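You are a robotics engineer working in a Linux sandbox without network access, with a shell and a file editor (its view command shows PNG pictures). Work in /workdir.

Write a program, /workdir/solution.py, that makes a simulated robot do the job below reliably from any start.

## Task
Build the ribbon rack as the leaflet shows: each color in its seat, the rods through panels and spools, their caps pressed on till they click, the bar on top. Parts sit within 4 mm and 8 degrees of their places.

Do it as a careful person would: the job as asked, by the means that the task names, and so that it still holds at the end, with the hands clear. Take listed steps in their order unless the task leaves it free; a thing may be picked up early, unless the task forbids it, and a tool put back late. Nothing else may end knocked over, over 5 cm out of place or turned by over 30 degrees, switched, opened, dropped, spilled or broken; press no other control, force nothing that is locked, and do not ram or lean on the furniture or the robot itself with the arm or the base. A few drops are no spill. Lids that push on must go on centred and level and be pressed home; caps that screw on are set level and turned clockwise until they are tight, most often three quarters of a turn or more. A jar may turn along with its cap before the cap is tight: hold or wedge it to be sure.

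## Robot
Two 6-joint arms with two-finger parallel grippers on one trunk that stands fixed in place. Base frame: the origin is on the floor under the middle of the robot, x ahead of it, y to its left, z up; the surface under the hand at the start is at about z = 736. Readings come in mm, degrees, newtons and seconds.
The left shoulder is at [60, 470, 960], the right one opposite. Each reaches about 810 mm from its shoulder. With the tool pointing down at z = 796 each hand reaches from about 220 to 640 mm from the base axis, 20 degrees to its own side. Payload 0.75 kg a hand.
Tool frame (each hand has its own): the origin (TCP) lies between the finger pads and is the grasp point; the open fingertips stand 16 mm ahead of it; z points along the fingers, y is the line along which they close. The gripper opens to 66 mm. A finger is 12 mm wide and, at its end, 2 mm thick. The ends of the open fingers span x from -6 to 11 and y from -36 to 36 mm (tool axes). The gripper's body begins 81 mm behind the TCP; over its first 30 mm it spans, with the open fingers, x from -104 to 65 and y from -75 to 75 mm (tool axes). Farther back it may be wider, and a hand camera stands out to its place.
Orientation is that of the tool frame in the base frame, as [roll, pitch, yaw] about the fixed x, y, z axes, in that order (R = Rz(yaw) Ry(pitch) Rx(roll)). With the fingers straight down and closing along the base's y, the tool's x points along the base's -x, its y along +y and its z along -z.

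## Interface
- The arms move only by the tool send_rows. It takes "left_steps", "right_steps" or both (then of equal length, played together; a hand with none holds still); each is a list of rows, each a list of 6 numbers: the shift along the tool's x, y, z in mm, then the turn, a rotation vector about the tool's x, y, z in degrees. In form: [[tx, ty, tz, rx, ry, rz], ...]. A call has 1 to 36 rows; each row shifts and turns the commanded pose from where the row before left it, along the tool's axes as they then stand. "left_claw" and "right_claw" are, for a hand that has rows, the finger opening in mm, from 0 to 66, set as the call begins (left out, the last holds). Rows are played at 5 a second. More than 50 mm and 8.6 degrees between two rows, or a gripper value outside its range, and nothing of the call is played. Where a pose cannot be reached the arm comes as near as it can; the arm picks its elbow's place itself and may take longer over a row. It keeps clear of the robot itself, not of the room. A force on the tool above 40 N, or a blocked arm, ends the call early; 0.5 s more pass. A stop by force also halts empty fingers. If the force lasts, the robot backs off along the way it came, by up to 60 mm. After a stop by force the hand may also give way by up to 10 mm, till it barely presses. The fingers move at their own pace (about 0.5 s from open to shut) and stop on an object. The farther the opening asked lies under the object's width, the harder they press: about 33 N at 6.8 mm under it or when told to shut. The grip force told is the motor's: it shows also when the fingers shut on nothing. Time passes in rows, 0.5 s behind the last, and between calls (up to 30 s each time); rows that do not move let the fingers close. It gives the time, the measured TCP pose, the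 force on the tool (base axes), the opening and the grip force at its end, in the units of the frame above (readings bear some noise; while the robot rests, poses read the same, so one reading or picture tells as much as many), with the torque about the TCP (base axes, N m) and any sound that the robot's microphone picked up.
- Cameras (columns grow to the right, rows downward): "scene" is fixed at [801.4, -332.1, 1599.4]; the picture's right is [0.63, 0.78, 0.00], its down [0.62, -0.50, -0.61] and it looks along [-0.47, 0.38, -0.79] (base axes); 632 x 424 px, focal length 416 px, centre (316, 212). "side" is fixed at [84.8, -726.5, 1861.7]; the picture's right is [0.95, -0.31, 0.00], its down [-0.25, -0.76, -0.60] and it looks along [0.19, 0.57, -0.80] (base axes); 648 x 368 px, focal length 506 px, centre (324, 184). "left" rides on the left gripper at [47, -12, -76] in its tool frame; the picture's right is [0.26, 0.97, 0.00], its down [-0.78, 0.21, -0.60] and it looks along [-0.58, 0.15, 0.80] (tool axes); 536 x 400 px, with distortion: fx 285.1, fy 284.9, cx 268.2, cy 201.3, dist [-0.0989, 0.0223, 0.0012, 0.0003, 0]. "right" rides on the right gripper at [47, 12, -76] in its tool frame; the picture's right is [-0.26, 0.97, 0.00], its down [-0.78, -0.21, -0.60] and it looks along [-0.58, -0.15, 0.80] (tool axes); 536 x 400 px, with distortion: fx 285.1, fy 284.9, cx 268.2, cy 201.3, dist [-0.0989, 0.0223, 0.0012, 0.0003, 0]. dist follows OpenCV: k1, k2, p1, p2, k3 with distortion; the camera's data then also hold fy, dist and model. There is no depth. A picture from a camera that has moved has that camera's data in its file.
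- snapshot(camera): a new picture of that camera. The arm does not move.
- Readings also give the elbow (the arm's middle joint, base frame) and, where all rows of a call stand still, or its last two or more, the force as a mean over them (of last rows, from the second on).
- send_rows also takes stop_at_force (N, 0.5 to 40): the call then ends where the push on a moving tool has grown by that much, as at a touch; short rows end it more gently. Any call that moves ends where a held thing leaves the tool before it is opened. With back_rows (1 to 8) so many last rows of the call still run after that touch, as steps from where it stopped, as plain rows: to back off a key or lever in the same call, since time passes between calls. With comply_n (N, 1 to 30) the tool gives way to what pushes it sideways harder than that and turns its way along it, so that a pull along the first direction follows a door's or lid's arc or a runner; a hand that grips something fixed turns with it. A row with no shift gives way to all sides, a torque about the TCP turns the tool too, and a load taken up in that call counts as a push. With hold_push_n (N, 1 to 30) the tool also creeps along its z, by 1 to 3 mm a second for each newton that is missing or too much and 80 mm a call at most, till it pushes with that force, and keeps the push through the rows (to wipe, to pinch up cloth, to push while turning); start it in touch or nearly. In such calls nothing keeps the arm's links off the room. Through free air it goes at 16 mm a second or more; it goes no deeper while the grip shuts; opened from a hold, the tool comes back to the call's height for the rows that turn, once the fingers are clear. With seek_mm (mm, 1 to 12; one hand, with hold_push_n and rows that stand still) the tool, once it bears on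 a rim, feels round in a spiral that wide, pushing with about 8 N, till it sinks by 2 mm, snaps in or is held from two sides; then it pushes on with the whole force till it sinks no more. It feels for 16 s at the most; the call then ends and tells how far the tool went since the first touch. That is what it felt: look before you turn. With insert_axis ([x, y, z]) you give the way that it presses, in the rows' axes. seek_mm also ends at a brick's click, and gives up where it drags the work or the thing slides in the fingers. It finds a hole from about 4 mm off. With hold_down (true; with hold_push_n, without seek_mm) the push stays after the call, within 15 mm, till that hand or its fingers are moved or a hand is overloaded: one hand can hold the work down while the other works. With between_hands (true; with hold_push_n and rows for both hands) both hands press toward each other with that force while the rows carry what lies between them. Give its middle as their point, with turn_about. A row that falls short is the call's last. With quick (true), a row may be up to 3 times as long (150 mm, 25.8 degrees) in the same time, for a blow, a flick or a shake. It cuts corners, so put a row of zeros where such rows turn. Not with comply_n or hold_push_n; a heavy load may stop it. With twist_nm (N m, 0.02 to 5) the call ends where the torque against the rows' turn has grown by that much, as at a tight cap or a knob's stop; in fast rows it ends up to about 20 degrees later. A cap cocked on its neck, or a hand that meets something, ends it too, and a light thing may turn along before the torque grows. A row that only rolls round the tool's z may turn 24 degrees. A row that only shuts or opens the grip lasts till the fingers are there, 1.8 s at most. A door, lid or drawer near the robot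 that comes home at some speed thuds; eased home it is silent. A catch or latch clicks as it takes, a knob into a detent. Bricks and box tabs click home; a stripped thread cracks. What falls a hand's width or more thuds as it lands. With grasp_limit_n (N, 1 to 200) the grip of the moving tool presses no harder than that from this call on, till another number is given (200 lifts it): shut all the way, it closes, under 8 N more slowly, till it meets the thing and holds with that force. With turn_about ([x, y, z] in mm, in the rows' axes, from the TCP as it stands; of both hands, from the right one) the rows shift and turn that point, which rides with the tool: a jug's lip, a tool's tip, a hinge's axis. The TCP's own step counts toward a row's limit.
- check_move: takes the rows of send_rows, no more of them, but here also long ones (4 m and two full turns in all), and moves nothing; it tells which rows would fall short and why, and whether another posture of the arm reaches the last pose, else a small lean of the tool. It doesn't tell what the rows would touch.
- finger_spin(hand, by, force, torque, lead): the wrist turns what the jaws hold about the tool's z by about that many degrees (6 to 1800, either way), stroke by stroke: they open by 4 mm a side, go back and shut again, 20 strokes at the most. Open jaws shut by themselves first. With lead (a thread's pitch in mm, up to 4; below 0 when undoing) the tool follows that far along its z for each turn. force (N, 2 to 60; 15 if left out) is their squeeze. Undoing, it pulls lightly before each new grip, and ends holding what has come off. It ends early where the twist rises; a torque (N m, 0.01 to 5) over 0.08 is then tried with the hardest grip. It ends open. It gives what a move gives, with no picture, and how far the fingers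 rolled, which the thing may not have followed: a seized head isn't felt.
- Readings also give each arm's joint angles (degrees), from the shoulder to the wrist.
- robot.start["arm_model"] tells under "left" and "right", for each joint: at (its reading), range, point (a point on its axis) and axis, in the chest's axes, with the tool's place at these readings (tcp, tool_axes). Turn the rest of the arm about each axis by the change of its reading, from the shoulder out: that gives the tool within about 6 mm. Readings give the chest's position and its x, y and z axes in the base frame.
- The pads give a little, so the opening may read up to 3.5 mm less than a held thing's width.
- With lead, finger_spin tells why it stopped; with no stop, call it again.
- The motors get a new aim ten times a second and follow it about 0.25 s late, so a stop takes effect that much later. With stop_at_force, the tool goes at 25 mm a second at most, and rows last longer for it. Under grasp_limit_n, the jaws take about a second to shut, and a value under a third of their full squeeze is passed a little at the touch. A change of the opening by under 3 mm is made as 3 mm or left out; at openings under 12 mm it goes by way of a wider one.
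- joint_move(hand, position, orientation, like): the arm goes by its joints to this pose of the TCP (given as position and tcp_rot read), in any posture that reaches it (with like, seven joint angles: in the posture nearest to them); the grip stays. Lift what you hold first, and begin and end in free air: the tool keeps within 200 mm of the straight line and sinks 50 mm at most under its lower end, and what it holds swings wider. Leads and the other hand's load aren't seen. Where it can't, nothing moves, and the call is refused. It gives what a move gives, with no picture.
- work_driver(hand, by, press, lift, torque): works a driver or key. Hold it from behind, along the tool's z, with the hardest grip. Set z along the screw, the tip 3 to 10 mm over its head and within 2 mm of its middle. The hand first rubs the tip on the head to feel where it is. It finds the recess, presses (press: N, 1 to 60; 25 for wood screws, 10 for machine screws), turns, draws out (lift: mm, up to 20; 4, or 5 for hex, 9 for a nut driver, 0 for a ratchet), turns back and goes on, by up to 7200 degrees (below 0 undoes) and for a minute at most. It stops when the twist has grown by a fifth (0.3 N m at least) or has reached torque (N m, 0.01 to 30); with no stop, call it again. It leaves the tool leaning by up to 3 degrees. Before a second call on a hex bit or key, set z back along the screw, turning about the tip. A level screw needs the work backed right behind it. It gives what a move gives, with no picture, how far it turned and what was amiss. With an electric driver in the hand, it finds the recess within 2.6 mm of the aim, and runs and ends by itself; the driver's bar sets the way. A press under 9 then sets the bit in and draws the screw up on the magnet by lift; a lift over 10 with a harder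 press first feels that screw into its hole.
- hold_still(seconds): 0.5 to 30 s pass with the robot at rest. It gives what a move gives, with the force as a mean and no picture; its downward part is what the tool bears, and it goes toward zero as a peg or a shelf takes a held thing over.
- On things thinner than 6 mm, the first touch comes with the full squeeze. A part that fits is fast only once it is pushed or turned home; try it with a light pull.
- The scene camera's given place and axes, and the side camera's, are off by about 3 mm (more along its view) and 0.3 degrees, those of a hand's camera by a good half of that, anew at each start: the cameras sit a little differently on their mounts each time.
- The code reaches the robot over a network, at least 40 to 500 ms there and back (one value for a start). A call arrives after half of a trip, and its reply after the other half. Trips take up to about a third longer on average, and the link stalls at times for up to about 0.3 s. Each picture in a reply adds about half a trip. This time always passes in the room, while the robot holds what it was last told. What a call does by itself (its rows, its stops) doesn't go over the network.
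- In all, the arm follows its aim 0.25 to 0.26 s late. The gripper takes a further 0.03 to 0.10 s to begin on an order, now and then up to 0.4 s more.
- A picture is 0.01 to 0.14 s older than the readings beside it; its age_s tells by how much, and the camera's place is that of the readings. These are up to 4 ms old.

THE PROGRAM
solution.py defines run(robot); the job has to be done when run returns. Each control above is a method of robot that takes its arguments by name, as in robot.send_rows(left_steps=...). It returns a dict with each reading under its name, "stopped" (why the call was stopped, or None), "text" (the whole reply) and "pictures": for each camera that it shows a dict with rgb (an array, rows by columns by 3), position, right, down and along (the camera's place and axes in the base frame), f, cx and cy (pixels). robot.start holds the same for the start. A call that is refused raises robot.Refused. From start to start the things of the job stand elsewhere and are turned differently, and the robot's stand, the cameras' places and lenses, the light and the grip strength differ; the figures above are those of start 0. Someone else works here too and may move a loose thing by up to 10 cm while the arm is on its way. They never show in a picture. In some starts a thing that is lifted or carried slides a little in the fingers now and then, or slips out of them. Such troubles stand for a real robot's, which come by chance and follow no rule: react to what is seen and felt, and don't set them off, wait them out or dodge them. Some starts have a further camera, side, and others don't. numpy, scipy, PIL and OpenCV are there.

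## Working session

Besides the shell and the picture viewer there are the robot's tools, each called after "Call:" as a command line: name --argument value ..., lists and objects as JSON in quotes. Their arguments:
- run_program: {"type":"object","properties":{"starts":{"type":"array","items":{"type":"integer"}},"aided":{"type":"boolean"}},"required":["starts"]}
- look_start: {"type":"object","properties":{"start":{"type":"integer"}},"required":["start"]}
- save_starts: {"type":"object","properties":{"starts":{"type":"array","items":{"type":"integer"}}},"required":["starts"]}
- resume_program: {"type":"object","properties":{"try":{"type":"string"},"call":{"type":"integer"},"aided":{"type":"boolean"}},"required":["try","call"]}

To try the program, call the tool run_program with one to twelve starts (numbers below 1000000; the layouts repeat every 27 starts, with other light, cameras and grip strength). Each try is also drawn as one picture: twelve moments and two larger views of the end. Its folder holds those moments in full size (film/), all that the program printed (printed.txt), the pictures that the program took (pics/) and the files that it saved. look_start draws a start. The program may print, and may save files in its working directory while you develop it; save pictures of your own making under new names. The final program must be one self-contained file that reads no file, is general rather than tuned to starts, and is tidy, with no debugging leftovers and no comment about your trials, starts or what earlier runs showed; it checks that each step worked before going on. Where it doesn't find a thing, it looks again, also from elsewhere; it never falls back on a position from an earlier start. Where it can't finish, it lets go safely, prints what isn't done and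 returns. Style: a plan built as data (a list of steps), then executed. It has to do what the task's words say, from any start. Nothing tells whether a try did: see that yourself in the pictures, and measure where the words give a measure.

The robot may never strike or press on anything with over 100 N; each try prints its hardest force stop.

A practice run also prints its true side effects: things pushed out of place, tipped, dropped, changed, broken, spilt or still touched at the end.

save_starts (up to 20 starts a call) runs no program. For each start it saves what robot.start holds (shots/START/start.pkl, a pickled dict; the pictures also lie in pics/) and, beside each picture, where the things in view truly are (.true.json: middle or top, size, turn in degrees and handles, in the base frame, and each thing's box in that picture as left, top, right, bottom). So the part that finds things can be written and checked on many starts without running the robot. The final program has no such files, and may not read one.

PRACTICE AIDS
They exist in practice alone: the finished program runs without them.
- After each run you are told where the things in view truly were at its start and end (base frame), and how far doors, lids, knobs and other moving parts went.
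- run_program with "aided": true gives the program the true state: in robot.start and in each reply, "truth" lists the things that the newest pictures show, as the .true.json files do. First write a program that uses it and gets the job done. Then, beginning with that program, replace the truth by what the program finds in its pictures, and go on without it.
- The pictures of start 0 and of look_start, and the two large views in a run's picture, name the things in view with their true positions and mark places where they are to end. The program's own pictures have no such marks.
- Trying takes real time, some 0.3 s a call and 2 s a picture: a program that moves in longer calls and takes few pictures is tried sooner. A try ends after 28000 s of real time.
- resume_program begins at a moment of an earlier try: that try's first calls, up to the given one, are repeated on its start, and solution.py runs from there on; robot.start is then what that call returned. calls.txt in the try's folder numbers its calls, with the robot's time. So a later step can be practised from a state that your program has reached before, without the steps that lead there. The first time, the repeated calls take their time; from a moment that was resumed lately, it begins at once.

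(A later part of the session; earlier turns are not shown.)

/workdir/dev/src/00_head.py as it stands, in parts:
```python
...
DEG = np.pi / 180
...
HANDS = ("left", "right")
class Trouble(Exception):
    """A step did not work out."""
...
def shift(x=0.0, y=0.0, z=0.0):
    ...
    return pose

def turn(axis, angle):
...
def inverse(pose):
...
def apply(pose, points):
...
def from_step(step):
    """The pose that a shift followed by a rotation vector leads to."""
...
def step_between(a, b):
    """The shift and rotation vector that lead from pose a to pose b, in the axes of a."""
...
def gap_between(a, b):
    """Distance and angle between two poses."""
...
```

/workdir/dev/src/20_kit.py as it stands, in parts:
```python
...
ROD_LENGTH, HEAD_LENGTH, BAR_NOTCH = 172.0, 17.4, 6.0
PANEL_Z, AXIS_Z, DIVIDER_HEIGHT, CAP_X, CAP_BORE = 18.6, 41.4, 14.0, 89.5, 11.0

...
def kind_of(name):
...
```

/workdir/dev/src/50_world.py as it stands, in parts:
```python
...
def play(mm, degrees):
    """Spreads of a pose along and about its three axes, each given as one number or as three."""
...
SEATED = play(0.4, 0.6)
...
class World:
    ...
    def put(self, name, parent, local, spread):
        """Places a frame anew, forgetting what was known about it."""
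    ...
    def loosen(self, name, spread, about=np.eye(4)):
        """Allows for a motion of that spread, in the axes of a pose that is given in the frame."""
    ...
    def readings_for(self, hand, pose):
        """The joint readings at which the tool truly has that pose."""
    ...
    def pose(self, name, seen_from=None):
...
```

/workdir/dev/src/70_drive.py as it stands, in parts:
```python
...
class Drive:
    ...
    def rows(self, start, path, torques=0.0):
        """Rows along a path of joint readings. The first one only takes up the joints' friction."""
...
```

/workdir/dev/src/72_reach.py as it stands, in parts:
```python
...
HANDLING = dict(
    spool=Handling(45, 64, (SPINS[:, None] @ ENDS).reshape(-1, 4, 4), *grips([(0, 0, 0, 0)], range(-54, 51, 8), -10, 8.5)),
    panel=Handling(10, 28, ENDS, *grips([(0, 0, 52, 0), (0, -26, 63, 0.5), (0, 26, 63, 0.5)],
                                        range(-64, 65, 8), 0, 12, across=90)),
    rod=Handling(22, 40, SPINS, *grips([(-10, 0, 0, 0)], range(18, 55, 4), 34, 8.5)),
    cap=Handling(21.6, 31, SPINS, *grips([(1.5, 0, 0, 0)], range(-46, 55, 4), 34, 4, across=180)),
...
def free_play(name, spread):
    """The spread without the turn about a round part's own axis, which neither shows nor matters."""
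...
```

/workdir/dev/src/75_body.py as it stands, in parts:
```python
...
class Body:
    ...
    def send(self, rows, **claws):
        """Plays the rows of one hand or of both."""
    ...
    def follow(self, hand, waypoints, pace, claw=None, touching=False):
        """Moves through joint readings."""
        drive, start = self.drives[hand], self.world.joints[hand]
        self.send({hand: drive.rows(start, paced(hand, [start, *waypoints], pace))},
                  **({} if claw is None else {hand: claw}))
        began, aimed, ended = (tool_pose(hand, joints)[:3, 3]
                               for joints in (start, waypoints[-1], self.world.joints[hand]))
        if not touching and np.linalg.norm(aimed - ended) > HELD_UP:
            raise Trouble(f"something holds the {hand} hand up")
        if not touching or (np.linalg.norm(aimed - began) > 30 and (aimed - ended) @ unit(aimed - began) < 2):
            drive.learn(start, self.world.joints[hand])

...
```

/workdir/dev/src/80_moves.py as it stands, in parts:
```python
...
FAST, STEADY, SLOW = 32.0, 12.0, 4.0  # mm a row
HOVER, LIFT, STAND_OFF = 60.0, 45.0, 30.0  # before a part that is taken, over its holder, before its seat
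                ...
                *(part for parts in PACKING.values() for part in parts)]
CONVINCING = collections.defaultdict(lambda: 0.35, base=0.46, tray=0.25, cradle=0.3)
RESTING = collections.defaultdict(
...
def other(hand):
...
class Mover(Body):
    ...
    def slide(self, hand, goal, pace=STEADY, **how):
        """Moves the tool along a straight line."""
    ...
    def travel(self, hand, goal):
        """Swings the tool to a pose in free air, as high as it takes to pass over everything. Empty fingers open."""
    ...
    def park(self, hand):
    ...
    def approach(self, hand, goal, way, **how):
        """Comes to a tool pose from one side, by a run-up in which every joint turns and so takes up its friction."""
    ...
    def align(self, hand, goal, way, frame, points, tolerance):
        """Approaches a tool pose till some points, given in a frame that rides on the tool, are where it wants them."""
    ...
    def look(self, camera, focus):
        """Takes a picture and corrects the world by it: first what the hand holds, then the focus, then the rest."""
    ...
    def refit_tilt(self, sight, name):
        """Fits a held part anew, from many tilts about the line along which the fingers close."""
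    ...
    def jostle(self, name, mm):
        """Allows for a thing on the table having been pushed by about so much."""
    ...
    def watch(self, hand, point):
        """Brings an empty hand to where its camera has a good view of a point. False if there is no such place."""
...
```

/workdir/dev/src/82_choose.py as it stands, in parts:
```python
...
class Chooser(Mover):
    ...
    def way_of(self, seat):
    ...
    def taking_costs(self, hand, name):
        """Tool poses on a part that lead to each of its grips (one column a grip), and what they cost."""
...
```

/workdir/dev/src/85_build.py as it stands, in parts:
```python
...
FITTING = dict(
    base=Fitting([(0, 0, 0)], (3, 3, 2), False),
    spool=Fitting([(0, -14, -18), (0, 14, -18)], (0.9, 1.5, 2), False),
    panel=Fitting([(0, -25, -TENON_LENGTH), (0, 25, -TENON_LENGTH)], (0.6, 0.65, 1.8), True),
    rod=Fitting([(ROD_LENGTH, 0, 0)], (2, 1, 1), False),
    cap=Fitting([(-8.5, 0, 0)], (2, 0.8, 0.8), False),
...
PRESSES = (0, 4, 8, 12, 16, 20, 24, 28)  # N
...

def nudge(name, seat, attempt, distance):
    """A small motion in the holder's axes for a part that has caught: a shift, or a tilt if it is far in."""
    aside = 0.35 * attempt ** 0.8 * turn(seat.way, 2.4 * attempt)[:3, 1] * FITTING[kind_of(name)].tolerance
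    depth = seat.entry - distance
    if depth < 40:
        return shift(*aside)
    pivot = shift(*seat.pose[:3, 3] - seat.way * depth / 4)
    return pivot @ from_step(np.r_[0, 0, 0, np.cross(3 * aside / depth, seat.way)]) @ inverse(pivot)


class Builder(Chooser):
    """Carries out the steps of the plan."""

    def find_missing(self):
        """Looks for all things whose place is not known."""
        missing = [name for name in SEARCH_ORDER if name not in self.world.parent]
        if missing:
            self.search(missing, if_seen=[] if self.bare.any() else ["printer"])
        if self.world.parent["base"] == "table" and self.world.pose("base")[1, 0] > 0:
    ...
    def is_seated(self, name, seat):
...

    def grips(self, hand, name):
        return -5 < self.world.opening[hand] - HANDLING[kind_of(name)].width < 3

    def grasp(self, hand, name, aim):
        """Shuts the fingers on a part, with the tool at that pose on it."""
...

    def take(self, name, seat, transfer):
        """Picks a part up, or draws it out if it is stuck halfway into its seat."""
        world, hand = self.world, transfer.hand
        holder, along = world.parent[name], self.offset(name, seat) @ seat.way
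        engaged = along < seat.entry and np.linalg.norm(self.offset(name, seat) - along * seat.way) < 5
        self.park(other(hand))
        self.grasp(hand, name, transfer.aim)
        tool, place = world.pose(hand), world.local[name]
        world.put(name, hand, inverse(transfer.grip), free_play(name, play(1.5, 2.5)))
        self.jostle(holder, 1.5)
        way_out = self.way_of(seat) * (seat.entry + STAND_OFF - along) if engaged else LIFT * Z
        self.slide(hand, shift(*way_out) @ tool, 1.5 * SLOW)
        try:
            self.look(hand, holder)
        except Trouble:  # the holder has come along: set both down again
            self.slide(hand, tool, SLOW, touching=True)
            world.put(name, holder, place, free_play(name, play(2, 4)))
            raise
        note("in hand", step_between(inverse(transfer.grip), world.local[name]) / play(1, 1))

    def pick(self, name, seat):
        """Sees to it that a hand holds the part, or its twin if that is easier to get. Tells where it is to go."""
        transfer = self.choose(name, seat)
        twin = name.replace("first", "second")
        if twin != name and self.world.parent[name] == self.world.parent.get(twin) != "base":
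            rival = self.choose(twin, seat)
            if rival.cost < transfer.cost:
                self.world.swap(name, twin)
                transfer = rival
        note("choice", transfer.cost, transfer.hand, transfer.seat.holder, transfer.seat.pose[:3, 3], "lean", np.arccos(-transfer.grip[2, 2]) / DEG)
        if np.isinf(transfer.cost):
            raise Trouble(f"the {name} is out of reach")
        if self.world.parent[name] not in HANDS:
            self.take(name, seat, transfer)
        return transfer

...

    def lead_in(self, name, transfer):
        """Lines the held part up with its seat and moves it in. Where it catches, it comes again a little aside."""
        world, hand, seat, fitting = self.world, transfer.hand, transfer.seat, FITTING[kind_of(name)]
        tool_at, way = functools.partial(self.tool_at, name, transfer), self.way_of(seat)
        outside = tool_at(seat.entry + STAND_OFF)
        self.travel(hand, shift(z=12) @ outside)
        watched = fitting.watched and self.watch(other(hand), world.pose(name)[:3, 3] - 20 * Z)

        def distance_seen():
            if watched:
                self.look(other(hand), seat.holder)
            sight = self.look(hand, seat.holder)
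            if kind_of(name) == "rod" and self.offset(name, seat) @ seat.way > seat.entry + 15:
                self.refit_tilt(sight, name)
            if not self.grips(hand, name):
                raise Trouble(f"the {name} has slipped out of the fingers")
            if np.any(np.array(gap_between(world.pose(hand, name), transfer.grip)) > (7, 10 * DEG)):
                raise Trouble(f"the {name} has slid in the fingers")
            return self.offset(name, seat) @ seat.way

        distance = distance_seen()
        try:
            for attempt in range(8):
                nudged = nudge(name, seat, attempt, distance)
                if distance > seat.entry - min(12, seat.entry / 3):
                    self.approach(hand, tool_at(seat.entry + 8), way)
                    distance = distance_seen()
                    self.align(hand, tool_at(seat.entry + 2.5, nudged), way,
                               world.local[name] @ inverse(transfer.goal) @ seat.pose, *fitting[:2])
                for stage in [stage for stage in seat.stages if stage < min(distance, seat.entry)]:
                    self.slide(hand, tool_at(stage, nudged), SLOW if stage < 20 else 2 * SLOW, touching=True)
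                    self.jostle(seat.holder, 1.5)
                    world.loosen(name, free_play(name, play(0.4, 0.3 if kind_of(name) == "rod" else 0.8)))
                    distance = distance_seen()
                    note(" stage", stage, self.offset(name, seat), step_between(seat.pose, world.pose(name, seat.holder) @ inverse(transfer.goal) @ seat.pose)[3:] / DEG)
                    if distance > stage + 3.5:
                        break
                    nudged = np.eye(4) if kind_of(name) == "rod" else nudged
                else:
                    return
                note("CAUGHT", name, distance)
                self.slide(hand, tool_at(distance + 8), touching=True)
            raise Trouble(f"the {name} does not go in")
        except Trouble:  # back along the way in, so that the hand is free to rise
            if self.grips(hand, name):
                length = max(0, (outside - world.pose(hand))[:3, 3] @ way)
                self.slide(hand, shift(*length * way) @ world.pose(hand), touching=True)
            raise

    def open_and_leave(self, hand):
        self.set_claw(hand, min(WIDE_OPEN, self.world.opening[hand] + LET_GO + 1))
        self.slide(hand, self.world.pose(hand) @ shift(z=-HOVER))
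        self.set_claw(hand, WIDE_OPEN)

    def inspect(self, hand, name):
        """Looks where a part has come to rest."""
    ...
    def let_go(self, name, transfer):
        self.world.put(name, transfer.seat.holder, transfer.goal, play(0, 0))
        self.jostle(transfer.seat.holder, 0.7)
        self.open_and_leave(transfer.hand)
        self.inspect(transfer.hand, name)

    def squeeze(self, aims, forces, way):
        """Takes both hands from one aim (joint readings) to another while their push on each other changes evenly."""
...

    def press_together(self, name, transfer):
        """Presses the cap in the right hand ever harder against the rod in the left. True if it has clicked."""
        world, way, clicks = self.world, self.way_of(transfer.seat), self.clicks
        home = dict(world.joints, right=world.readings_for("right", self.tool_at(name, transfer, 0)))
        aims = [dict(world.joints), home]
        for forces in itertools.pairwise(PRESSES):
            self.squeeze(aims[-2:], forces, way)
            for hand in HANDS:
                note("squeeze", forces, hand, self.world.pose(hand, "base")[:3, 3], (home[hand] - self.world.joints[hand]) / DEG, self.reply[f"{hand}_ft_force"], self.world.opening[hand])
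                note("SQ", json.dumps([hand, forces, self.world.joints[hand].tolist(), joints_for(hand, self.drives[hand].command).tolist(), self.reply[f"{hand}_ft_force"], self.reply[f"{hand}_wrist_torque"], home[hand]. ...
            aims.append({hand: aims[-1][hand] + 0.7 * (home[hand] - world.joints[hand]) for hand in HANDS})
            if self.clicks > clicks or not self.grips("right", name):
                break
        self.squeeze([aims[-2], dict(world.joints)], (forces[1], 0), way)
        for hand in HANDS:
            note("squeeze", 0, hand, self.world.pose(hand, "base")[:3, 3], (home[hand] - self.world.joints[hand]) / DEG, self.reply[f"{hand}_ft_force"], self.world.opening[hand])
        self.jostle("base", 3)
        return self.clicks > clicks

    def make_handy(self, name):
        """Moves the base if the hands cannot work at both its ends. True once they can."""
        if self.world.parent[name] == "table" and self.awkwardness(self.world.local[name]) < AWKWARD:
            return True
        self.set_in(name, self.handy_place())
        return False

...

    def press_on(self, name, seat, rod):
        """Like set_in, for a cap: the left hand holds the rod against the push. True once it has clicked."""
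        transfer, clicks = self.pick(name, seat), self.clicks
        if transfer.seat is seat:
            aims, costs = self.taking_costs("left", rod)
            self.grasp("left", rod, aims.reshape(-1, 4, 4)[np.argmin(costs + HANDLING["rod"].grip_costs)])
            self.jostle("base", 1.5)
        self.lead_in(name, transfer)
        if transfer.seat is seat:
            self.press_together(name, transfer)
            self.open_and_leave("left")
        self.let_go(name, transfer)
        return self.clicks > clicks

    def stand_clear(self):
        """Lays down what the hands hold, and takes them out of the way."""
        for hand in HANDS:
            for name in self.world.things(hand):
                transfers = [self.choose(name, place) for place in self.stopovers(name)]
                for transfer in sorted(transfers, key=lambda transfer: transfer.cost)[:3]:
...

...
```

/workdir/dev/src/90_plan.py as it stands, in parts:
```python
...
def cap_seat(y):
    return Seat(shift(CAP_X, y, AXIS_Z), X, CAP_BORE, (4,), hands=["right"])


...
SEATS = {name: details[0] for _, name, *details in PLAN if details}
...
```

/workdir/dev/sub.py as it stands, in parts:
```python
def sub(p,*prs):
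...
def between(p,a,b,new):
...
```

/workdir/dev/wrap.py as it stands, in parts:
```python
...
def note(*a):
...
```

```bash
cd /workdir/dev && cat src/50_world.py src/70_drive.py src/72_reach.py wrap.py mk.sh
```

```text
# ---------------------------------------------------------------------------------------------------
# What is known about the room

def play(mm, degrees):
    """Spreads of a pose along and about its three axes, each given as one number or as three."""
    return np.r_[np.ones(3) * mm, np.ones(3) * DEG * degrees]


CAMERAS = ("left", "right", "scene", "side")
TABLE_HEIGHT = 740.0
ARM_ERROR = np.array([1.3, 1.3, 1.3, 3.5, 3, 3.5, 0.15, 0.2]) * DEG  # joints' zeros; sag per N m of two joints
SEATED = play(0.4, 0.6)
HAND_SLACK, HAND_RATTLE = play(1.2, 0.35), play(0.35, 0.12)


class World:
    """A tree of frames with one Kalman filter over all of them and over the errors of both arms."""

    def __init__(self):
        names = ["table", *HANDS, *(f"{camera} camera" for camera in CAMERAS), *SHAPES]
        self.slot = {name: np.arange(6) + 6 * number for number, name in enumerate(names)}
        self.arm_slot = {hand: np.arange(8) + 6 * len(names) + 8 * number for number, hand in enumerate(HANDS)}
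        self.covariance = np.diag(np.r_[np.zeros(6 * len(names)), ARM_ERROR, ARM_ERROR] ** 2)
        self.arm_error = {hand: np.zeros(8) for hand in HANDS}
        self.parent, self.local, self.joints, self.opening = {}, {}, {}, {}
        self.put("table", None, shift(z=TABLE_HEIGHT), play((0, 0, 10), 0))
        for hand in HANDS:
            self.put(hand, None, np.eye(4), HAND_SLACK)
        for holder, parts in PACKING.items():
            for part, pose in parts.items():
                self.put(part, holder, pose, SEATED)

    def copy(self):
        return copy.deepcopy(self)

    def become(self, other):
        vars(self).update(vars(other.copy()))

    def put(self, name, parent, local, spread):
        """Places a frame anew, forgetting what was known about it."""
        self.parent[name], self.local[name] = parent, local
        self.covariance[self.slot[name]] = self.covariance[:, self.slot[name]] = 0
        self.loosen(name, spread)

    def forget(self, name):
        self.parent.pop(name, None)

    def swap(self, one, another):
        """Lets two parts of the same shape trade their names."""
        for table in (self.slot, self.parent, self.local):
            table[one], table[another] = table[another], table[one]

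    def loosen(self, name, spread, about=np.eye(4)):
        """Allows for a motion of that spread, in the axes of a pose that is given in the frame."""
        root = adjoint(about) * spread
        self.covariance[np.ix_(self.slot[name], self.slot[name])] += root @ root.T

    def lineage(self, name):
        """The frame and those that carry it; empty if its place is not known."""
        line = []
        while name in self.parent:
            line.append(name)
            name = self.parent[name]
        return line if name is None else []

    def things(self, within=None):
        """The things whose place is known, or those of them that a frame carries (itself included)."""
        return [name for name in SHAPES if (within or name) in self.lineage(name)]

    def shape(self, name):
        return finger_shape(round(self.opening[name], 1)) if name in HANDS else SHAPES[name]

    def _error_terms(self, hand, joints):
        return np.c_[np.eye(6), np.diag(gravity_torques(hand, joints))[:, 1:3]]

    def true_joints(self, hand, readings):
        return readings + self._error_terms(hand, readings) @ self.arm_error[hand]

    def readings_for(self, hand, pose):
        """The joint readings at which the tool truly has that pose."""
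        true = joints_for(hand, pose @ inverse(self.local[hand]))
        readings = true.copy()
        for _ in range(2):
            readings += true - self.true_joints(hand, readings)
        return readings

    def pose(self, name, seen_from=None):
        pose = np.eye(4)
        for frame in self.lineage(name):
            pose = self.local[frame] @ pose
            if frame in HANDS:
                pose = tool_pose(frame, self.true_joints(frame, self.joints[frame])) @ pose
        return inverse(self.pose(seen_from)) @ pose if seen_from else pose

    def slopes(self, name):
        """How the frame moves in the base frame with each of the filter's unknowns."""
        slopes = np.zeros((6, len(self.covariance)))
        for frame in self.lineage(name):
            slopes[:, self.slot[frame]] = adjoint(self.pose(frame))
            if frame in HANDS:
                twists = joint_twists(frame, self.true_joints(frame, self.joints[frame]))
                slopes[:, self.arm_slot[frame]] = twists @ self._error_terms(frame, self.joints[frame])
        return slopes

    def _relative_slopes(self, name, other):
        return adjoint(inverse(self.pose(name))) @ (self.slopes(name) - self.slopes(other))

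    def doubt(self, name, other):
        """The spread in mm of a frame's place as seen from another."""
        slopes = self._relative_slopes(name, other)[:3]
        return np.sqrt(np.trace(slopes @ self.covariance @ slopes.T))

    def _redefine(self, name, rows):
        change = np.eye(len(self.covariance))
        change[self.slot[name]] = rows
        self.covariance = change @ self.covariance @ change.T

    def hand_over(self, name, parent, symmetry=np.eye(4)):
        """From now on the thing moves with that parent. Its frame may be turned by one of its symmetries."""
        self._redefine(name, adjoint(inverse(symmetry)) @ self._relative_slopes(name, parent))
        self.local[name] = self.pose(name, parent) @ symmetry
        self.parent[name] = parent

    def read_arm(self, hand, joints, opening):
        """Takes new readings. The farther the arm went, the less of the hand's known slack still holds."""
        way = np.linalg.norm(joints - self.joints.get(hand, joints))
        self.joints[hand], self.opening[hand] = joints, opening
        if way > 0.25 * DEG:
            kept = np.exp(-way / (60 * DEG))
            self._redefine(hand, kept * np.eye(len(self.covariance))[self.slot[hand]])
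            self.local[hand] = from_step(kept * step_between(np.eye(4), self.local[hand]))
            self.loosen(hand, np.sqrt((1 - kept ** 2) * HAND_SLACK ** 2 + HAND_RATTLE ** 2))

    def correct(self, step):
        for name in self.local:
            self.local[name] = self.local[name] @ from_step(step[self.slot[name]])
        for hand in HANDS:
            self.arm_error[hand] = self.arm_error[hand] + step[self.arm_slot[hand]]

    def modes(self, slopes):
        """Independent changes of the unknowns, each of one spread, that span what those slopes can show."""
        values, vectors = np.linalg.eigh(slopes @ self.covariance @ slopes.T)
        shown = values > 1e-5
        return self.covariance @ slopes.T @ vectors[:, shown] / np.sqrt(values[shown])

    def learn(self, modes, information):
        eye = np.eye(len(information))
        self.covariance = self.covariance - modes @ (eye - np.linalg.inv(eye + information)) @ modes.T

    def tie(self, name, other, pose, spread):
        """Takes in that the frame has that pose in the other one, to within that spread."""
        slopes = self._relative_slopes(name, other) / spread[:, None]
        modes = self.modes(slopes)
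        pull = slopes @ modes
        miss = step_between(self.pose(name, other), pose) / spread
        self.correct(modes @ np.linalg.solve(np.eye(modes.shape[1]) + pull.T @ pull, pull.T @ miss))
        self.learn(modes, pull.T @ pull)


# ---------------------------------------------------------------------------------------------------
# Driving the soft joints

GIVE = np.array([0.68, 0.25, 0.25, 1.1, 0.5, 3.0]) * DEG  # per N m
SAG = np.array([0, 0.17, 0.15, 1.4, 0.85, 0]) * DEG  # per N m of the arm's own weight
FRICTION = np.array([0.28, 0.34, 0.43, 0.13, 0.12, 0.3]) * DEG  # lead that a joint needs to move
FRICTION_BY_LOAD = np.array([0, 0.06, 0, 0, 0, 0]) * DEG
LEAST_TURN = np.array([0.05, 0.04, 0.05, 0.1, 0.08, 0.15]) * DEG
AIM_SCATTER = play(0.4, 0.12)  # by which the robot misses a commanded pose, anew with each move
ROW_SHIFT, ROW_TURN, MOST_ROWS = 48.0, 8.3 * DEG, 36
STILL = [0.0] * 6


class Drive:
    """Turns wanted joint readings into rows, and learns by how much a command has to lead each joint."""

    def __init__(self, hand, joints):
        self.hand = hand
        self.leads = np.zeros(12)  # further leads: to one side, and to the side that a joint moves to
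        self.covariance = np.diag(np.repeat([0.12 * DEG, 0.08 * DEG], 6) ** 2)
        self.lose_track(joints)

    def _command_for(self, joints, torques=0.0):
        weight = gravity_torques(self.hand, joints)
        friction = FRICTION + FRICTION_BY_LOAD * np.abs(weight) + self.leads[6:]
        return tool_pose(self.hand, joints - SAG * weight + self.leads[:6] + self.way * friction + GIVE * torques)

    def lose_track(self, joints):
        """The robot has set the commanded pose itself, so it can only be guessed."""
        self.way, self.aim, self.turned_at = np.zeros(6), joints, joints
        self.command, self.exact = self._command_for(joints), False

    def rows(self, start, path, torques=0.0):
        """Rows along a path of joint readings. The first one only takes up the joints' friction."""
        torques = np.broadcast_to(torques, (len(path) + 1, 6))
        ahead = path[min(1, len(path) - 1)] - start
        self.way = np.where(np.abs(ahead) > LEAST_TURN, 0.75 * np.sign(ahead), 0.4 * np.sign(self.way))
        self.aim = self.turned_at = start
        rows = self._rows_to(self._command_for(start, torques[0]))
        for joints, load in zip(path, torques[1:]):
            side = np.sign(joints - self.aim)
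            way = np.where(np.abs(joints - self.aim) > LEAST_TURN, side, self.way)
            self.turned_at = np.where(way == self.way, self.turned_at, self.aim)
            self.way, self.aim = way, np.where(way == side, joints, self.aim)
            rows += self._rows_to(self._command_for(self.aim, load))
        return rows

    def _rows_to(self, pose):
        distance, angle = gap_between(self.command, pose)
        rows = []
        for left in range(int(max(distance / ROW_SHIFT, angle / ROW_TURN)) + 1, 0, -1):
            step = step_between(self.command, pose) / left
            rows.append(np.r_[step[:3].round(1), (step[3:] / DEG).round(2)].tolist())
            self.command = self.command @ from_step(rows[-1] * play(1, 1))
        return rows

    def learn(self, start, reached):
        """After a move through free air: corrects the leads by how far the driven joints fell short."""
        drift = min(1, 0.015 + np.linalg.norm(reached - start) / (60 * DEG))
        self.covariance += np.diag(np.repeat([0.15 * DEG, 0.05 * DEG], 6) ** 2) * drift
        root = np.linalg.pinv(joint_twists(self.hand, reached)) @ adjoint(tool_pose(self.hand, reached)) * AIM_SCATTER
        scatter = np.sum(root ** 2, 1)
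        sticking = 2 * scatter ** 2 / (scatter + (self.aim - self.turned_at) ** 2)
        noise = root @ root.T + np.diag(sticking + (0.04 * DEG) ** 2)
        driven = np.abs(self.way) == 1
        slopes = np.c_[np.eye(6), np.diag(self.way)][driven]
        spread = self.covariance @ slopes.T
        gain = spread @ np.linalg.inv(slopes @ spread + noise[np.ix_(driven, driven)])
        self.leads = np.clip(self.leads + gain @ (self.aim - reached)[driven], -0.3 * DEG, 0.3 * DEG)
        self.covariance -= gain @ spread.T


def paced(hand, waypoints, pace):
    """Joint angles along the waypoints, about pace mm apart, and closer together toward both ends."""
    poses = [tool_pose(hand, joints) for joints in waypoints]
    gaps = np.array([gap_between(a, b) for a, b in zip(poses, poses[1:])])
    lengths = np.c_[gaps * (1, 260), 200 * np.abs(np.diff(waypoints, axis=0))].max(1)
    marks = np.r_[0, np.cumsum(lengths / pace + 1e-9)]
    count = int(marks[-1] + min(2.5, marks[-1])) + 1
    strides = np.minimum(np.minimum(np.arange(1, count + 1) / 2, np.arange(count, 0, -1) ** 1.5 / 8), 1)
    at = np.cumsum(strides) * marks[-1] / strides.sum()
    return np.stack([np.interp(at, marks, angles) for angles in np.transpose(waypoints)], 1)


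# ---------------------------------------------------------------------------------------------------
# What a hand can reach, and how

JOINT_RANGE = np.array([[-120, -60, 22, -165, 9, -166], [120, 66, 170, 165, 120, 166]]) * DEG
EASY_MARGIN = np.array([10, 8, 38, 40, 22, 25]) * DEG
PLATFORM = Shape([box((-200, 185), (-620, 620), (865, 915), "bulk")])
HAND_BULK = Shape([box((-14, 16), (-35, 35), (-20, 16), "bulk"), box((-32, 33), (-55, 55), (-72, -20), "bulk"),
                   box((-104, 65), (-75, 75), (-135, -72), "bulk"), box((-45, 40), (-40, 40), (-240, -135), "bulk")])
FOREARM_BULK = Shape([box((-40, 40), (-40, 40), (-40, 300), "bulk")])


def hand_balls(opening):
    """Spheres (x, y, z, radius) round the gripper, in the tool's axes; roomier away from the fingertips."""
    finger = [(0, 0.5, 16, 0), (9, 0.5, 16, 0), (-2, 5, 3, 4), (9, 5, 3, 4), (-5, 10, -12, 7), (8, 10, -12, 7),
              (-11, 13, -27, 11), (12, 13, -27, 11), (-21, 15, -42, 14), (21, 15, -42, 14), (0, 18, -60, 26)]
    return np.array([(x, side * (opening / 2 + y), z, radius) for x, y, z, radius in finger for side in (-1, 1)]
                    + [(x, y, -85, 22) for x in (-10, 12) for y in (-62, -31, 0, 31, 62)]
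                    + [(-12, 0, -120, 45), (-5, 0, -160, 48), (0, 0, -200, 55), (-78, 0, -108, 46), (50, 0, -82, 28)])


def part_balls(shape, pose):
    """Points (as spheres without radius) that fill the box round a shape."""
    axes = [np.linspace(low, high, 2 + int((high - low) / 22)) for low, high in zip(shape.corners.min(0),
                                                                                    shape.corners.max(0))]
    return np.insert(apply(pose, list(itertools.product(*axes))), 3, 0, axis=1)


def clearance(tools, balls, obstacles, floor):
    """For each tool pose, how far (40 mm at most) its spheres stay from the table and from (shape, pose) things."""
    middles = balls[:, :3] @ tools[:, :3, :3].transpose(0, 2, 1) + tools[:, None, :3, 3]
    radii = np.broadcast_to(balls[:, 3], middles.shape[:2])
    gaps = np.minimum(middles[..., 2] - floor - radii, 40)
    for shape, pose in obstacles:
        local = apply(inverse(pose), middles)
        outside = np.maximum(0, np.maximum(shape.corners.min(0) - local, local - shape.corners.max(0)))
        rough = np.linalg.norm(outside, axis=-1)
        near = rough - radii < gaps
        if near.any():
            exact = np.min([(local[near] @ solid.normals.T - solid.offsets).max(1) for solid in shape.solids], 0)
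            exact = np.where(rough[near] > 0, np.maximum(exact, rough[near]), exact)
            gaps[near] = np.minimum(gaps[near], exact - radii[near])
    return gaps.min(1)


def strain(hand, tools):
    """A cost for coming near the joints' limits, a stretched elbow or a straight wrist; infinite beyond."""
    joints = joints_for(hand, tools)
    margin = np.minimum(joints - JOINT_RANGE[0], JOINT_RANGE[1] - joints) / EASY_MARGIN
    return np.where(margin.min(-1) < 0, np.inf, 4 * np.sum(np.maximum(0, 1 - margin) ** 2, -1)
                    + 0.06 * joints[..., 5] ** 2 + 0.1 * joints[..., 3] ** 2)


def grips(points, leans, best_lean, depth, across=0):
    """Tool poses on a part, each with its cost. The fingertips reach by depth past one of the points.

    The fingers close along y, turned about z by across. A positive lean lowers the camera's side.
    """
    choices = list(itertools.product(points, leans))
    return (np.array([shift(*point[:3]) @ turn(Z, across * DEG) @ turn(Y, np.pi - lean * DEG)
                      @ shift(-3, 0, depth - abs(lean) / 20 - 16) for point, lean in choices]),
            np.array([point[3] + ((lean - best_lean) / 55) ** 2 for point, lean in choices]))


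SPINS = np.array([turn(X, angle * DEG) for angle in range(0, 360, 6)])
ENDS = np.array([np.eye(4), turn(Z, np.pi)])
ROLLS = np.array([shift(y=6 * np.sign(angle)) @ turn(X, -angle * DEG) @ shift(y=-6 * np.sign(angle) - angle / 8)
                  for angle in range(-32, 33, 8)])  # by which slanting fingers roll the bar as they shut on it

# Per kind of part: its width between the fingers, the opening to approach it with, its symmetries and grips.
Handling = collections.namedtuple("Handling", "width opening symmetries grips grip_costs")
HANDLING = dict(
    spool=Handling(45, 64, (SPINS[:, None] @ ENDS).reshape(-1, 4, 4), *grips([(0, 0, 0, 0)], range(-54, 51, 8), -10, 8.5)),
    panel=Handling(10, 28, ENDS, *grips([(0, 0, 52, 0), (0, -26, 63, 0.5), (0, 26, 63, 0.5)],
                                        range(-64, 65, 8), 0, 12, across=90)),
    rod=Handling(22, 40, SPINS, *grips([(-10, 0, 0, 0)], range(18, 55, 4), 34, 8.5)),
    cap=Handling(21.6, 31, SPINS, *grips([(1.5, 0, 0, 0)], range(-46, 55, 4), 34, 4, across=180)),
    base=Handling(40.6, 54, ENDS, *grips([(0, y, PLATE_TOP + 7.3, 0) for y in (-ROW_Y, ROW_Y)], range(-6, 7, 6), 0, 4.5)),
    bar=Handling(12, 30, ENDS, *grips([(x, 0, 11, (x / 55) ** 2) for x in (-80, -46, -23, 0, 23, 46, 80)],
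                                      range(-64, 65, 8), 10, 5)))


def free_play(name, spread):
    """The spread without the turn about a round part's own axis, which neither shows nor matters."""
    return spread * (1, 1, 1, kind_of(name) not in ("spool", "rod", "cap"), 1, 1)




# ======================= development wrapper =======================
import pickle, time, os, json, traceback, zlib
np.set_printoptions(precision=2, suppress=True, linewidth=220)
class _Proxy:
    def __init__(s, robot): s.r = robot; s.n = 0; s.start = robot.start; s.Refused = robot.Refused; s.truth = robot.start.get('truth')
    def __getattr__(s, k):
        f = getattr(s.r, k)
        def g(**a):
            s.n += 1; out = f(**a)
            if out.get('truth'): s.truth = out['truth']
            if k == 'snapshot': s.pic = out['pictures'][a['camera']]
            else:
                extra = {x: out[x] for x in out if 'sound' in x or 'heard' in x}
                if out['stopped'] or extra or 'reach' in out['text']: note('REPLY', out['stopped'], extra, [l for l in out['text'].split('\n') if not l.startswith(('left', 'right', 'chest', 't:', 'truth'))])
            return out
        return g
_LOG = open('log.txt', 'w'); _P = [None]; _T0 = time.time()
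def note(*a):
    f = lambda x: ('%.2f' % x) if isinstance(x, (float, np.floating)) else '(' + ' '.join(map(f, x)) + ')' if isinstance(x, tuple) else str(x)
    print('[%d]' % (_P[0].n if _P[0] else 0), *map(f, a), file=_LOG, flush=True)
_snap = Body.snapshot
def _snapshot(self, camera):
    s = _snap(self, camera); os.makedirs('looks', exist_ok=True)
    d = dict(self.robot.pic); d['rgb'] = cv2.imencode('.png', np.asarray(d['rgb']))[1]
    open('looks/%04d.pkl' % self.robot.n, 'wb').write(zlib.compress(pickle.dumps((camera, d, vars(self.world), self.robot.truth)), 1))
    return s
Body.snapshot = _snapshot
_follow = Body.follow
def _f(self, hand, waypoints, pace, *a, **k):
    q0 = self.world.joints[hand]; r = _follow(self, hand, waypoints, pace, *a, **k); q = self.world.joints[hand]
    note('  mv', hand[0], self.world.pose(hand)[:3, 3].round(1), 'dq', (waypoints[-1] - q0) / DEG, 'short', (waypoints[-1] - q) / DEG, 'F', self.reply[hand + '_ft_force'], 'w', self.world.opening[hand])
    return r
Body.follow = _f
def run(robot):
    P = _P[0] = _Proxy(robot); first = 0
    if RESUME:
        first, P.n, w, d, rest = pickle.load(open(RESUME, 'rb'))
        b = Builder.__new__(Builder); vars(b).update(rest); b.robot = P; b.world = World(); vars(b.world).update(w); b.drives = {}
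        for h in HANDS: b.drives[h] = Drive.__new__(Drive); vars(b.drives[h]).update(d[h])
        b._read(robot.start)
    else: b = Builder(P)
    i = -1
    try:
        for i, (action, *details) in enumerate(PLAN):
            if i < first or i in SKIP: continue
            pickle.dump((i, P.n, vars(b.world), {h: vars(b.drives[h]) for h in HANDS}, {k: v for k, v in vars(b).items() if k not in ('robot', 'world', 'drives', 'reply')}), open('ck%02d.pkl' % i, 'wb'))
            if i > LAST: break
            note('STEP', i, action, details[:1], 'real %.0f' % (time.time() - _T0), 't', b.reply['t'])
            b.carry_out(action, *details)
        else:
            pickle.dump((i + 1, P.n, vars(b.world), {h: vars(b.drives[h]) for h in HANDS}, {k: v for k, v in vars(b).items() if k not in ('robot', 'world', 'drives', 'reply')}), open('ck%02d.pkl' % (i + 1), 'wb'))
    except Exception:
        note(traceback.format_exc()); print('step', i, traceback.format_exc().strip().split('\n')[-1][:200])
    if LAST > 50:
        try: b.stand_clear()
        except Exception: note(traceback.format_exc()); print('stand_clear failed')
    note('END real %.0f' % (time.time() - _T0))
#!/bin/bash
# mk.sh LAST [RESUME] [SKIP]
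cd /workdir/dev; (cat src/*.py wrap.py; echo "LAST=${1:-99}; RESUME='${2:+/workdir/runs/$2}'; SKIP=[${3}]") > ../solution.py; python -m py_compile ../solution.py
[ -n "$2" ] && python -c "import pickle;print('call',pickle.load(open('/workdir/runs/$2','rb'))[1])"; true
```

```bash
cd /workdir/dev && cat sub.py && cat > e1.py <<'EOF'
from sub import *
sub('20_kit.py', ("18.6, 41.4, 14.0, 89.5, 11.0", "18.6, 41.4, 14.0, 92.6, 8.0"))
sub('90_plan.py', ("CAP_BORE, (4,)", "CAP_BORE, (1,)"))
sub('80_moves.py', ("lambda: 0.35, base=0.46, tray=0.25, cradle=0.3)", "lambda: 0.35, stand=0.5, base=0.55, cradle=0.5, bar=0.42)"))
sub('75_body.py', ("""            raise Trouble(f"something holds the {hand} hand up")
""", """            self.send({hand: drive.rows(self.world.joints[hand], [self.world.joints[hand]])})
            raise Trouble(f"something holds the {hand} hand up")
"""))
between('85_build.py', "def nudge(", "class Builder", '''def nudge(name, seat, attempt, distance, drift):
    """A small motion in the holder's axes for a part that has caught: a shift, or a tilt if it is far in."""
    aside = 0.35 * attempt ** 0.8 * turn(seat.way, 2.4 * attempt)[:3, 1] * FITTING[kind_of(name)].tolerance
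    depth = seat.entry - distance
    if depth < 40:
        return shift(*aside - drift)
    pivot = shift(*seat.pose[:3, 3] - seat.way * depth / 4)
    return pivot @ from_step(np.r_[0, 0, 0, np.cross(3 * aside / depth, seat.way)]) @ inverse(pivot)


''')
EOF
PYTHONPATH=. python e1.py; grep -n "def nudge" -A14 src/85_build.py; cat src/60_sight.py | sed -n 150,234p
```

```text
def sub(p,*prs):
    s=open('/workdir/dev/src/'+p).read()
    for a,b in prs:
        assert a in s,(p,a);s=s.replace(a,b)
    open('/workdir/dev/src/'+p,'w').write(s)
def between(p,a,b,new):
    s=open('/workdir/dev/src/'+p).read();i=s.index(a);j=s.index(b,i) if b else len(s)
    open('/workdir/dev/src/'+p,'w').write(s[:i]+new+s[j:])
25:def nudge(name, seat, attempt, distance, drift):
26-    """A small motion in the holder's axes for a part that has caught: a shift, or a tilt if it is far in."""
27-    aside = 0.35 * attempt ** 0.8 * turn(seat.way, 2.4 * attempt)[:3, 1] * FITTING[kind_of(name)].tolerance
28-    depth = seat.entry - distance
29-    if depth < 40:
30-        return shift(*aside - drift)
31-    pivot = shift(*seat.pose[:3, 3] - seat.way * depth / 4)
32-    return pivot @ from_step(np.r_[0, 0, 0, np.cross(3 * aside / depth, seat.way)]) @ inverse(pivot)
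33-
34-
35-class Builder(Chooser):
36-    """Carries out the steps of the plan."""
37-
38-    def find_missing(self):
39-        """Looks for all things whose place is not known."""
        _, owner, stuff, _ = cast(scene, self.picture.rays(pixels.reshape(-1, 2)))
        likeness = self._likeness(world)[stuff, pixels[..., 1].ravel(), pixels[..., 0].ravel()]
        own = np.isin(owner, [names.index(name) for name in wanted])
        away = cv2.distanceTransform((~own).reshape(pixels.shape[:2]).astype(np.uint8), cv2.DIST_L2, 3).ravel()
        own &= np.isin(stuff, PAINTED)
        around = (owner < 0) & (away > 2.5 / stride) & (away < 6 / stride + 1)
        return (likeness[own] @ fair_shares(stuff[own]) if own.any() else 0.0,
                likeness[around].mean() if around.any() else 1.0)

    def bare_spots(self, world):
        """Which of TABLE_SPOTS look like the bare table."""
        pixels = self.picture.project(apply(world.pose("table", self.frame), TABLE_SPOTS))
        column, row = np.clip(pixels + 0.5, 0, self.picture.size - 1).astype(int).T
        return self.picture.shows(pixels) & (cv2.blur(self._likeness(world)[TABLE], (5, 5))[row, column] > 0.6)

    def likely_places(self, world, pieces):
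        """Up to three poses on the table at which pieces that are not yet in the world may stand."""
        points, normals, stuffs = surface_samples(pieces, self.random)
        inside = stuffs != TABLE
        pixels = grid((0, 0), self.picture.size, 3)
        taken = cast(self._scene(world)[1], self.picture.rays(pixels.reshape(-1, 2)))[1].reshape(pixels.shape[:2]) >= 0
        likeness, eye = self._likeness(world), world.pose(self.frame, "table")

        def scores(places):
            turns = Rotation.from_rotvec(places[:, 2:] * Z).as_matrix().transpose(0, 2, 1)
            at = points @ turns + (places * (1, 1, 0))[:, None]
            facing = np.maximum(np.sum(normals @ turns * unit(eye[:3, 3] - at[:, :1]), -1), 1e-3)
            seen = self.picture.project(apply(inverse(eye), at))
            column, row = np.clip(seen + 0.5, 0, self.picture.size - 1).astype(int).transpose(2, 0, 1)
            good = np.where(self.picture.shows(seen) & ~taken[row // 3, column // 3],
                            likeness[stuffs, row, column], np.where(inside, 0.2, 0.7))
            return (np.average(good[:, inside], 1, facing[:, inside]) * (0.1 + 0.9 * good[:, ~inside].mean(1) ** 2)
                    * in_work_area(places))

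        def turned_round(places):
            across = points[:, 0].min() + points[:, 0].max()
            return places + np.c_[across * np.cos(places[:, 2]), across * np.sin(places[:, 2]), [np.pi] * len(places)]

        seeds = []
        for sample in np.flatnonzero(inside)[:24]:
            spots = self._on_level(world, pixels, points[sample, 2])
            worth = likeness[stuffs[sample], ::3, ::3] ** 2 * (in_work_area(spots) & ~taken) + 1e-9
            spots = self.random.choice(spots.reshape(-1, 3), 300, p=worth.ravel() / worth.sum())
            turns = Rotation.from_rotvec(self.random.uniform(-np.pi, np.pi, (300, 1)) * Z)
            seeds.append(np.c_[(spots - turns.apply(points[sample]))[:, :2], turns.as_rotvec()[:, 2]])
        places, lever = np.vstack(seeds), np.array([1, 1, np.abs(points[:, :2]).max()])
        values = scores(places)
        for count, scatter in ((400, 14), (300, 10), (200, 8), (100, 6), (100, 4), (60, 3)):
            places = places[np.argsort(-values)[:count]]
            places[count // 2:] = turned_round(places[:count // 2])
            tries = places + np.insert(self.random.normal(0, scatter, (9, count, 3)), 0, 0, axis=0) / lever
            tried = scores(tries.reshape(-1, 3)).reshape(10, count)
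            places, values = tries[tried.argmax(0), np.arange(count)], tried.max(0)
        best = []
        while len(best) < 3 and values.max() > 0.15:
            place = places[values.argmax()]
            best.append(shift(*place[:2]) @ turn(Z, place[2]))
            values[(np.linalg.norm((places - place)[:, :2], axis=1) < 35) & (np.cos(places[:, 2] - place[2]) > 0.8)] = 0
        return best

    def guesses(self, world, name, restings, homes):
        """Copies of the world that have the thing somewhere on the table, or in one of its (holder, pose) homes."""
        for resting in restings:
            pieces = [(SHAPES[name], resting)] + [(SHAPES[part], resting @ world.local[part])
                                                  for part in SHAPES if world.parent.get(part) == name]
            for place in self.likely_places(world, pieces):
                guess = world.copy()
                guess.put(name, "table", place @ resting, play(0, 0))
                guess.loosen(name, play((80, 80, 0), (0, 0, 20)), inverse(resting))
                guess.tie(name, self.frame, guess.pose(name, self.frame), play(12, 8))
                yield guess
        for holder, pose in homes:
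            if world.lineage(holder):
                guess = world.copy()
                guess.put(name, holder, pose, free_play(name, play(4, 6)))
                yield guess

    def judge(self, guess, name):
        """Fits a thing in a guessed world, and tells how well the picture bears it out (0 to 1)."""
        self.fit(guess, guess.things(name))
        edges, in_view = self.edge_match(guess, guess.things(name))
        colours, bare = self.colour_match(guess, guess.things(name))
        return edges * colours * (bare ** 2 * in_view if guess.parent[name] == "table" else min(1, 3 * in_view))
```

```bash
cd /workdir/dev && cat > e2.py <<'EOF'
from sub import *
sub('85_build.py', ('''    """Carries out the steps of the plan."""

''', '''    """Carries out the steps of the plan."""

    def __init__(self, robot):
        super().__init__(robot)
        self.fast = set()  # the caps that are pressed home

'''),
('''    def grips(self, hand, name):''', '''    def is_threaded(self, name, seat):
        """Whether a part that goes in from the side is at least partway in."""
        offset = self.offset(name, seat)
        return not seat.way[2] and offset @ seat.way < seat.entry and np.linalg.norm(np.cross(offset, seat.way)) < 6

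    def grips(self, hand, name):'''))
between('85_build.py', "    def take(", "    def pick(", '''    def take(self, name, seat, transfer):
        """Takes hold of a part, and lifts it unless it is threaded into its seat."""
        world, hand, holder = self.world, transfer.hand, self.world.parent[name]
        self.park(other(hand))
        self.grasp(hand, name, transfer.aim)
        tool, place, threaded = world.pose(hand), world.local[name], self.is_threaded(name, seat)
        world.put(name, hand, inverse(transfer.grip), free_play(name, play(1.5, 2.5)))
        self.jostle(holder, 1.5)
        try:
            if not threaded:
                self.slide(hand, shift(z=LIFT) @ tool, 1.5 * SLOW)
            self.look(hand, holder)
        except Trouble:  # the part sticks, or the holder has come along: set it down again
            self.slide(hand, tool, SLOW, touching=True)
            world.put(name, holder, place, free_play(name, play(2, 4)))
            raise
        note("in hand", step_between(inverse(transfer.grip), world.local[name]) / play(1, 1))

''')
between('85_build.py', "    def lead_in(", "    def open_and_leave(", '''    def lead_in(self, name, transfer):
        """Lines the held part up with its seat and moves it in. Where it catches, it comes again a little aside."""
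        world, hand, seat, fitting = self.world, transfer.hand, transfer.seat, FITTING[kind_of(name)]
        tool_at, way = functools.partial(self.tool_at, name, transfer), self.way_of(seat)
        outside, unturned = tool_at(seat.entry + STAND_OFF), inverse(transfer.goal) @ seat.pose
        if not self.is_threaded(name, seat):
            self.travel(hand, shift(z=12) @ outside)
        watched = fitting.watched and self.watch(other(hand), world.pose(name)[:3, 3] - 20 * Z)

        def distance_seen():
            if watched:
                self.look(other(hand), seat.holder)
            sight = self.look(hand, seat.holder)
            if kind_of(name) == "rod" and self.offset(name, seat) @ seat.way > seat.entry + 15:
                self.refit_tilt(sight, name)
            if not self.grips(hand, name):
                raise Trouble(f"the {name} has slipped out of the fingers")
            if np.any(np.array(gap_between(world.pose(hand, name), transfer.grip)) > (7, 10 * DEG)):
                raise Trouble(f"the {name} has slid in the fingers")
            return self.offset(name, seat) @ seat.way

        try:
            distance, drift = distance_seen(), np.zeros(3)
            for attempt in range(8):
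                nudged = nudge(name, seat, attempt, distance, drift)
                if distance > seat.entry - min(12, seat.entry / 3):
                    self.approach(hand, tool_at(seat.entry + 8), way)
                    distance = distance_seen()
                    self.align(hand, tool_at(seat.entry + 2.5, nudged), way, world.local[name] @ unturned, *fitting[:2])
                for stage in [stage for stage in seat.stages if stage < min(distance, seat.entry)]:
                    self.slide(hand, tool_at(stage, nudged), SLOW if stage < 20 else 2 * SLOW, touching=True)
                    self.jostle(seat.holder, 1.5)
                    world.loosen(name, free_play(name, play(0.4, 0.3 if kind_of(name) == "rod" else 0.8)))
                    distance = distance_seen()
                    note(" stage", stage, self.offset(name, seat), step_between(seat.pose, world.pose(name, seat.holder) @ inverse(transfer.goal) @ seat.pose)[3:] / DEG)
                    if distance > stage + 3.5:
                        break
                    nudged = np.eye(4) if kind_of(name) == "rod" else nudged
                else:
                    return
                miss = apply(world.pose(name, seat.holder) @ unturned - seat.pose, fitting.points).mean(0)
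                drift = 0.8 * drift + 0.5 * np.clip(miss - miss @ seat.way * seat.way, -1.5, 1.5)
                note("CAUGHT", name, distance, miss, drift)
                self.slide(hand, tool_at(distance + 8), touching=True)
            raise Trouble(f"the {name} does not go in")
        except Trouble:  # back along the way in, so that the hand is free to rise
            if self.grips(hand, name):
                length = max(0, (outside - world.pose(hand))[:3, 3] @ way)
                self.slide(hand, shift(*length * way) @ world.pose(hand), touching=True)
            raise

''')
sub('85_build.py', ('''        self.open_and_leave(transfer.hand)
        self.inspect(transfer.hand, name)
''', '''        self.open_and_leave(transfer.hand)
        if name not in self.fast:
            self.inspect(transfer.hand, name)
'''))
between('85_build.py', "    def press_together(", "    def make_handy(", '''    def press_together(self, name, transfer, rod):
        """Presses the cap in the right hand ever harder against the rod in the left, till it clicks."""
        world, way, clicks = self.world, self.way_of(transfer.seat), self.clicks
        rod_home = shift(*way * np.clip(-self.offset(rod, SEATS[rod]) @ X, 0, 4)) @ world.pose("left")
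        home = dict(left=world.readings_for("left", rod_home),
                    right=world.readings_for("right", self.tool_at(name, transfer, 0)))
        aims = [dict(world.joints), home]
        for forces in itertools.pairwise(PRESSES):
            self.squeeze(aims[-2:], forces, way)
            for hand in HANDS:
                note("squeeze", forces, hand, self.world.pose(hand, "base")[:3, 3], (home[hand] - self.world.joints[hand]) / DEG, self.reply[f"{hand}_ft_force"], self.world.opening[hand])
            aims.append({hand: aims[-1][hand] + 0.7 * (home[hand] - world.joints[hand]) for hand in HANDS})
            if self.clicks > clicks:
                self.fast.add(name)
                world.put(name, "base", transfer.goal, SEATED)
            if name in self.fast or not self.grips("right", name):
                break
        self.jostle("base", 3)
        self.squeeze([aims[-2], dict(world.joints)], (forces[1], 0), way)
        for hand in HANDS:
            note("squeeze", 0, hand, self.world.pose(hand, "base")[:3, 3], (home[hand] - self.world.joints[hand]) / DEG, self.reply[f"{hand}_ft_force"], self.world.opening[hand])

''')
between('85_build.py', "    def press_on(", "    def stand_clear(", '''    def press_on(self, name, seat, rod):
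        """Like set_in, for a cap: the left hand holds the rod against the push. True once the cap is fast."""
        if name not in self.fast:
            pressed_before, transfer = self.is_seated(name, seat), self.pick(name, seat)
            if transfer.seat is seat:
                aims, costs = self.taking_costs("left", rod)
                self.grasp("left", rod, aims.reshape(-1, 4, 4)[np.argmin(costs + HANDLING["rod"].grip_costs)])
                self.jostle("base", 1.5)
            self.lead_in(name, transfer)
            if transfer.seat is seat:
                self.press_together(name, transfer, rod)
                self.open_and_leave("left")
            self.let_go(name, transfer)
            if pressed_before and self.is_seated(name, seat):  # it goes no farther: the click went unheard
                self.fast.add(name)
        return name in self.fast

''')
EOF
PYTHONPATH=. python e2.py && ./mk.sh 99 && cat t_aw.py && cat t_plan.py | head -60
```

```text
from t_plan import *
for s in list(range(27))+[28]:
    b,w=setup(s);t=time.time();print(s,'%.1f (%.2fs)'%(b.awkwardness(w.local['base']),time.time()-t),end=' | ',flush=True)
from lib import *
def setup(s):
    for k in (0,27,54,81):
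        try:
            w,S=start_world(start(s+k));true_world(s+k,w)
        except Exception: continue
        if len(w.things())==22 or s>26: break
    b=Builder.__new__(Builder);b.world=w;b.take=lambda *a:0;b.bare=TABLE_SPOTS[:,0]>215
    if w.pose('base')[1,0]>0: w.hand_over('base','table',turn(Z,np.pi))
    return b,w
if __name__=='__main__':
 import lib;lib.note=lambda *a:0
 for s in map(int,sys.argv[1:]):
    b,w=setup(s)
    out=[];t=time.time()
    for n in SEATS:
        if not w.lineage(n): out.append('?');continue
        o=''
        for k in range(4):
            
            try: c=b.pick(n,SEATS[n])
            except Trouble: o+='XX';w.put(n,'base',SEATS[n].pose,SEATED);break
            o+='%s%.0f'%(c.hand[0],c.cost)+('' if c.seat is SEATS[n] else c.seat.holder[0].upper());w.put(n,c.seat.holder,c.seat.pose,SEATED)
            if c.seat is SEATS[n]: break
        out.append(('| ' if n[:5] in('first','bar') else '')+o)
    print('%2d'%s,w.pose('base')[:2,3].astype(int),int(heading(w.pose('base'))/DEG),' '.join(out),'%.0fs'%(time.time()-t))
```

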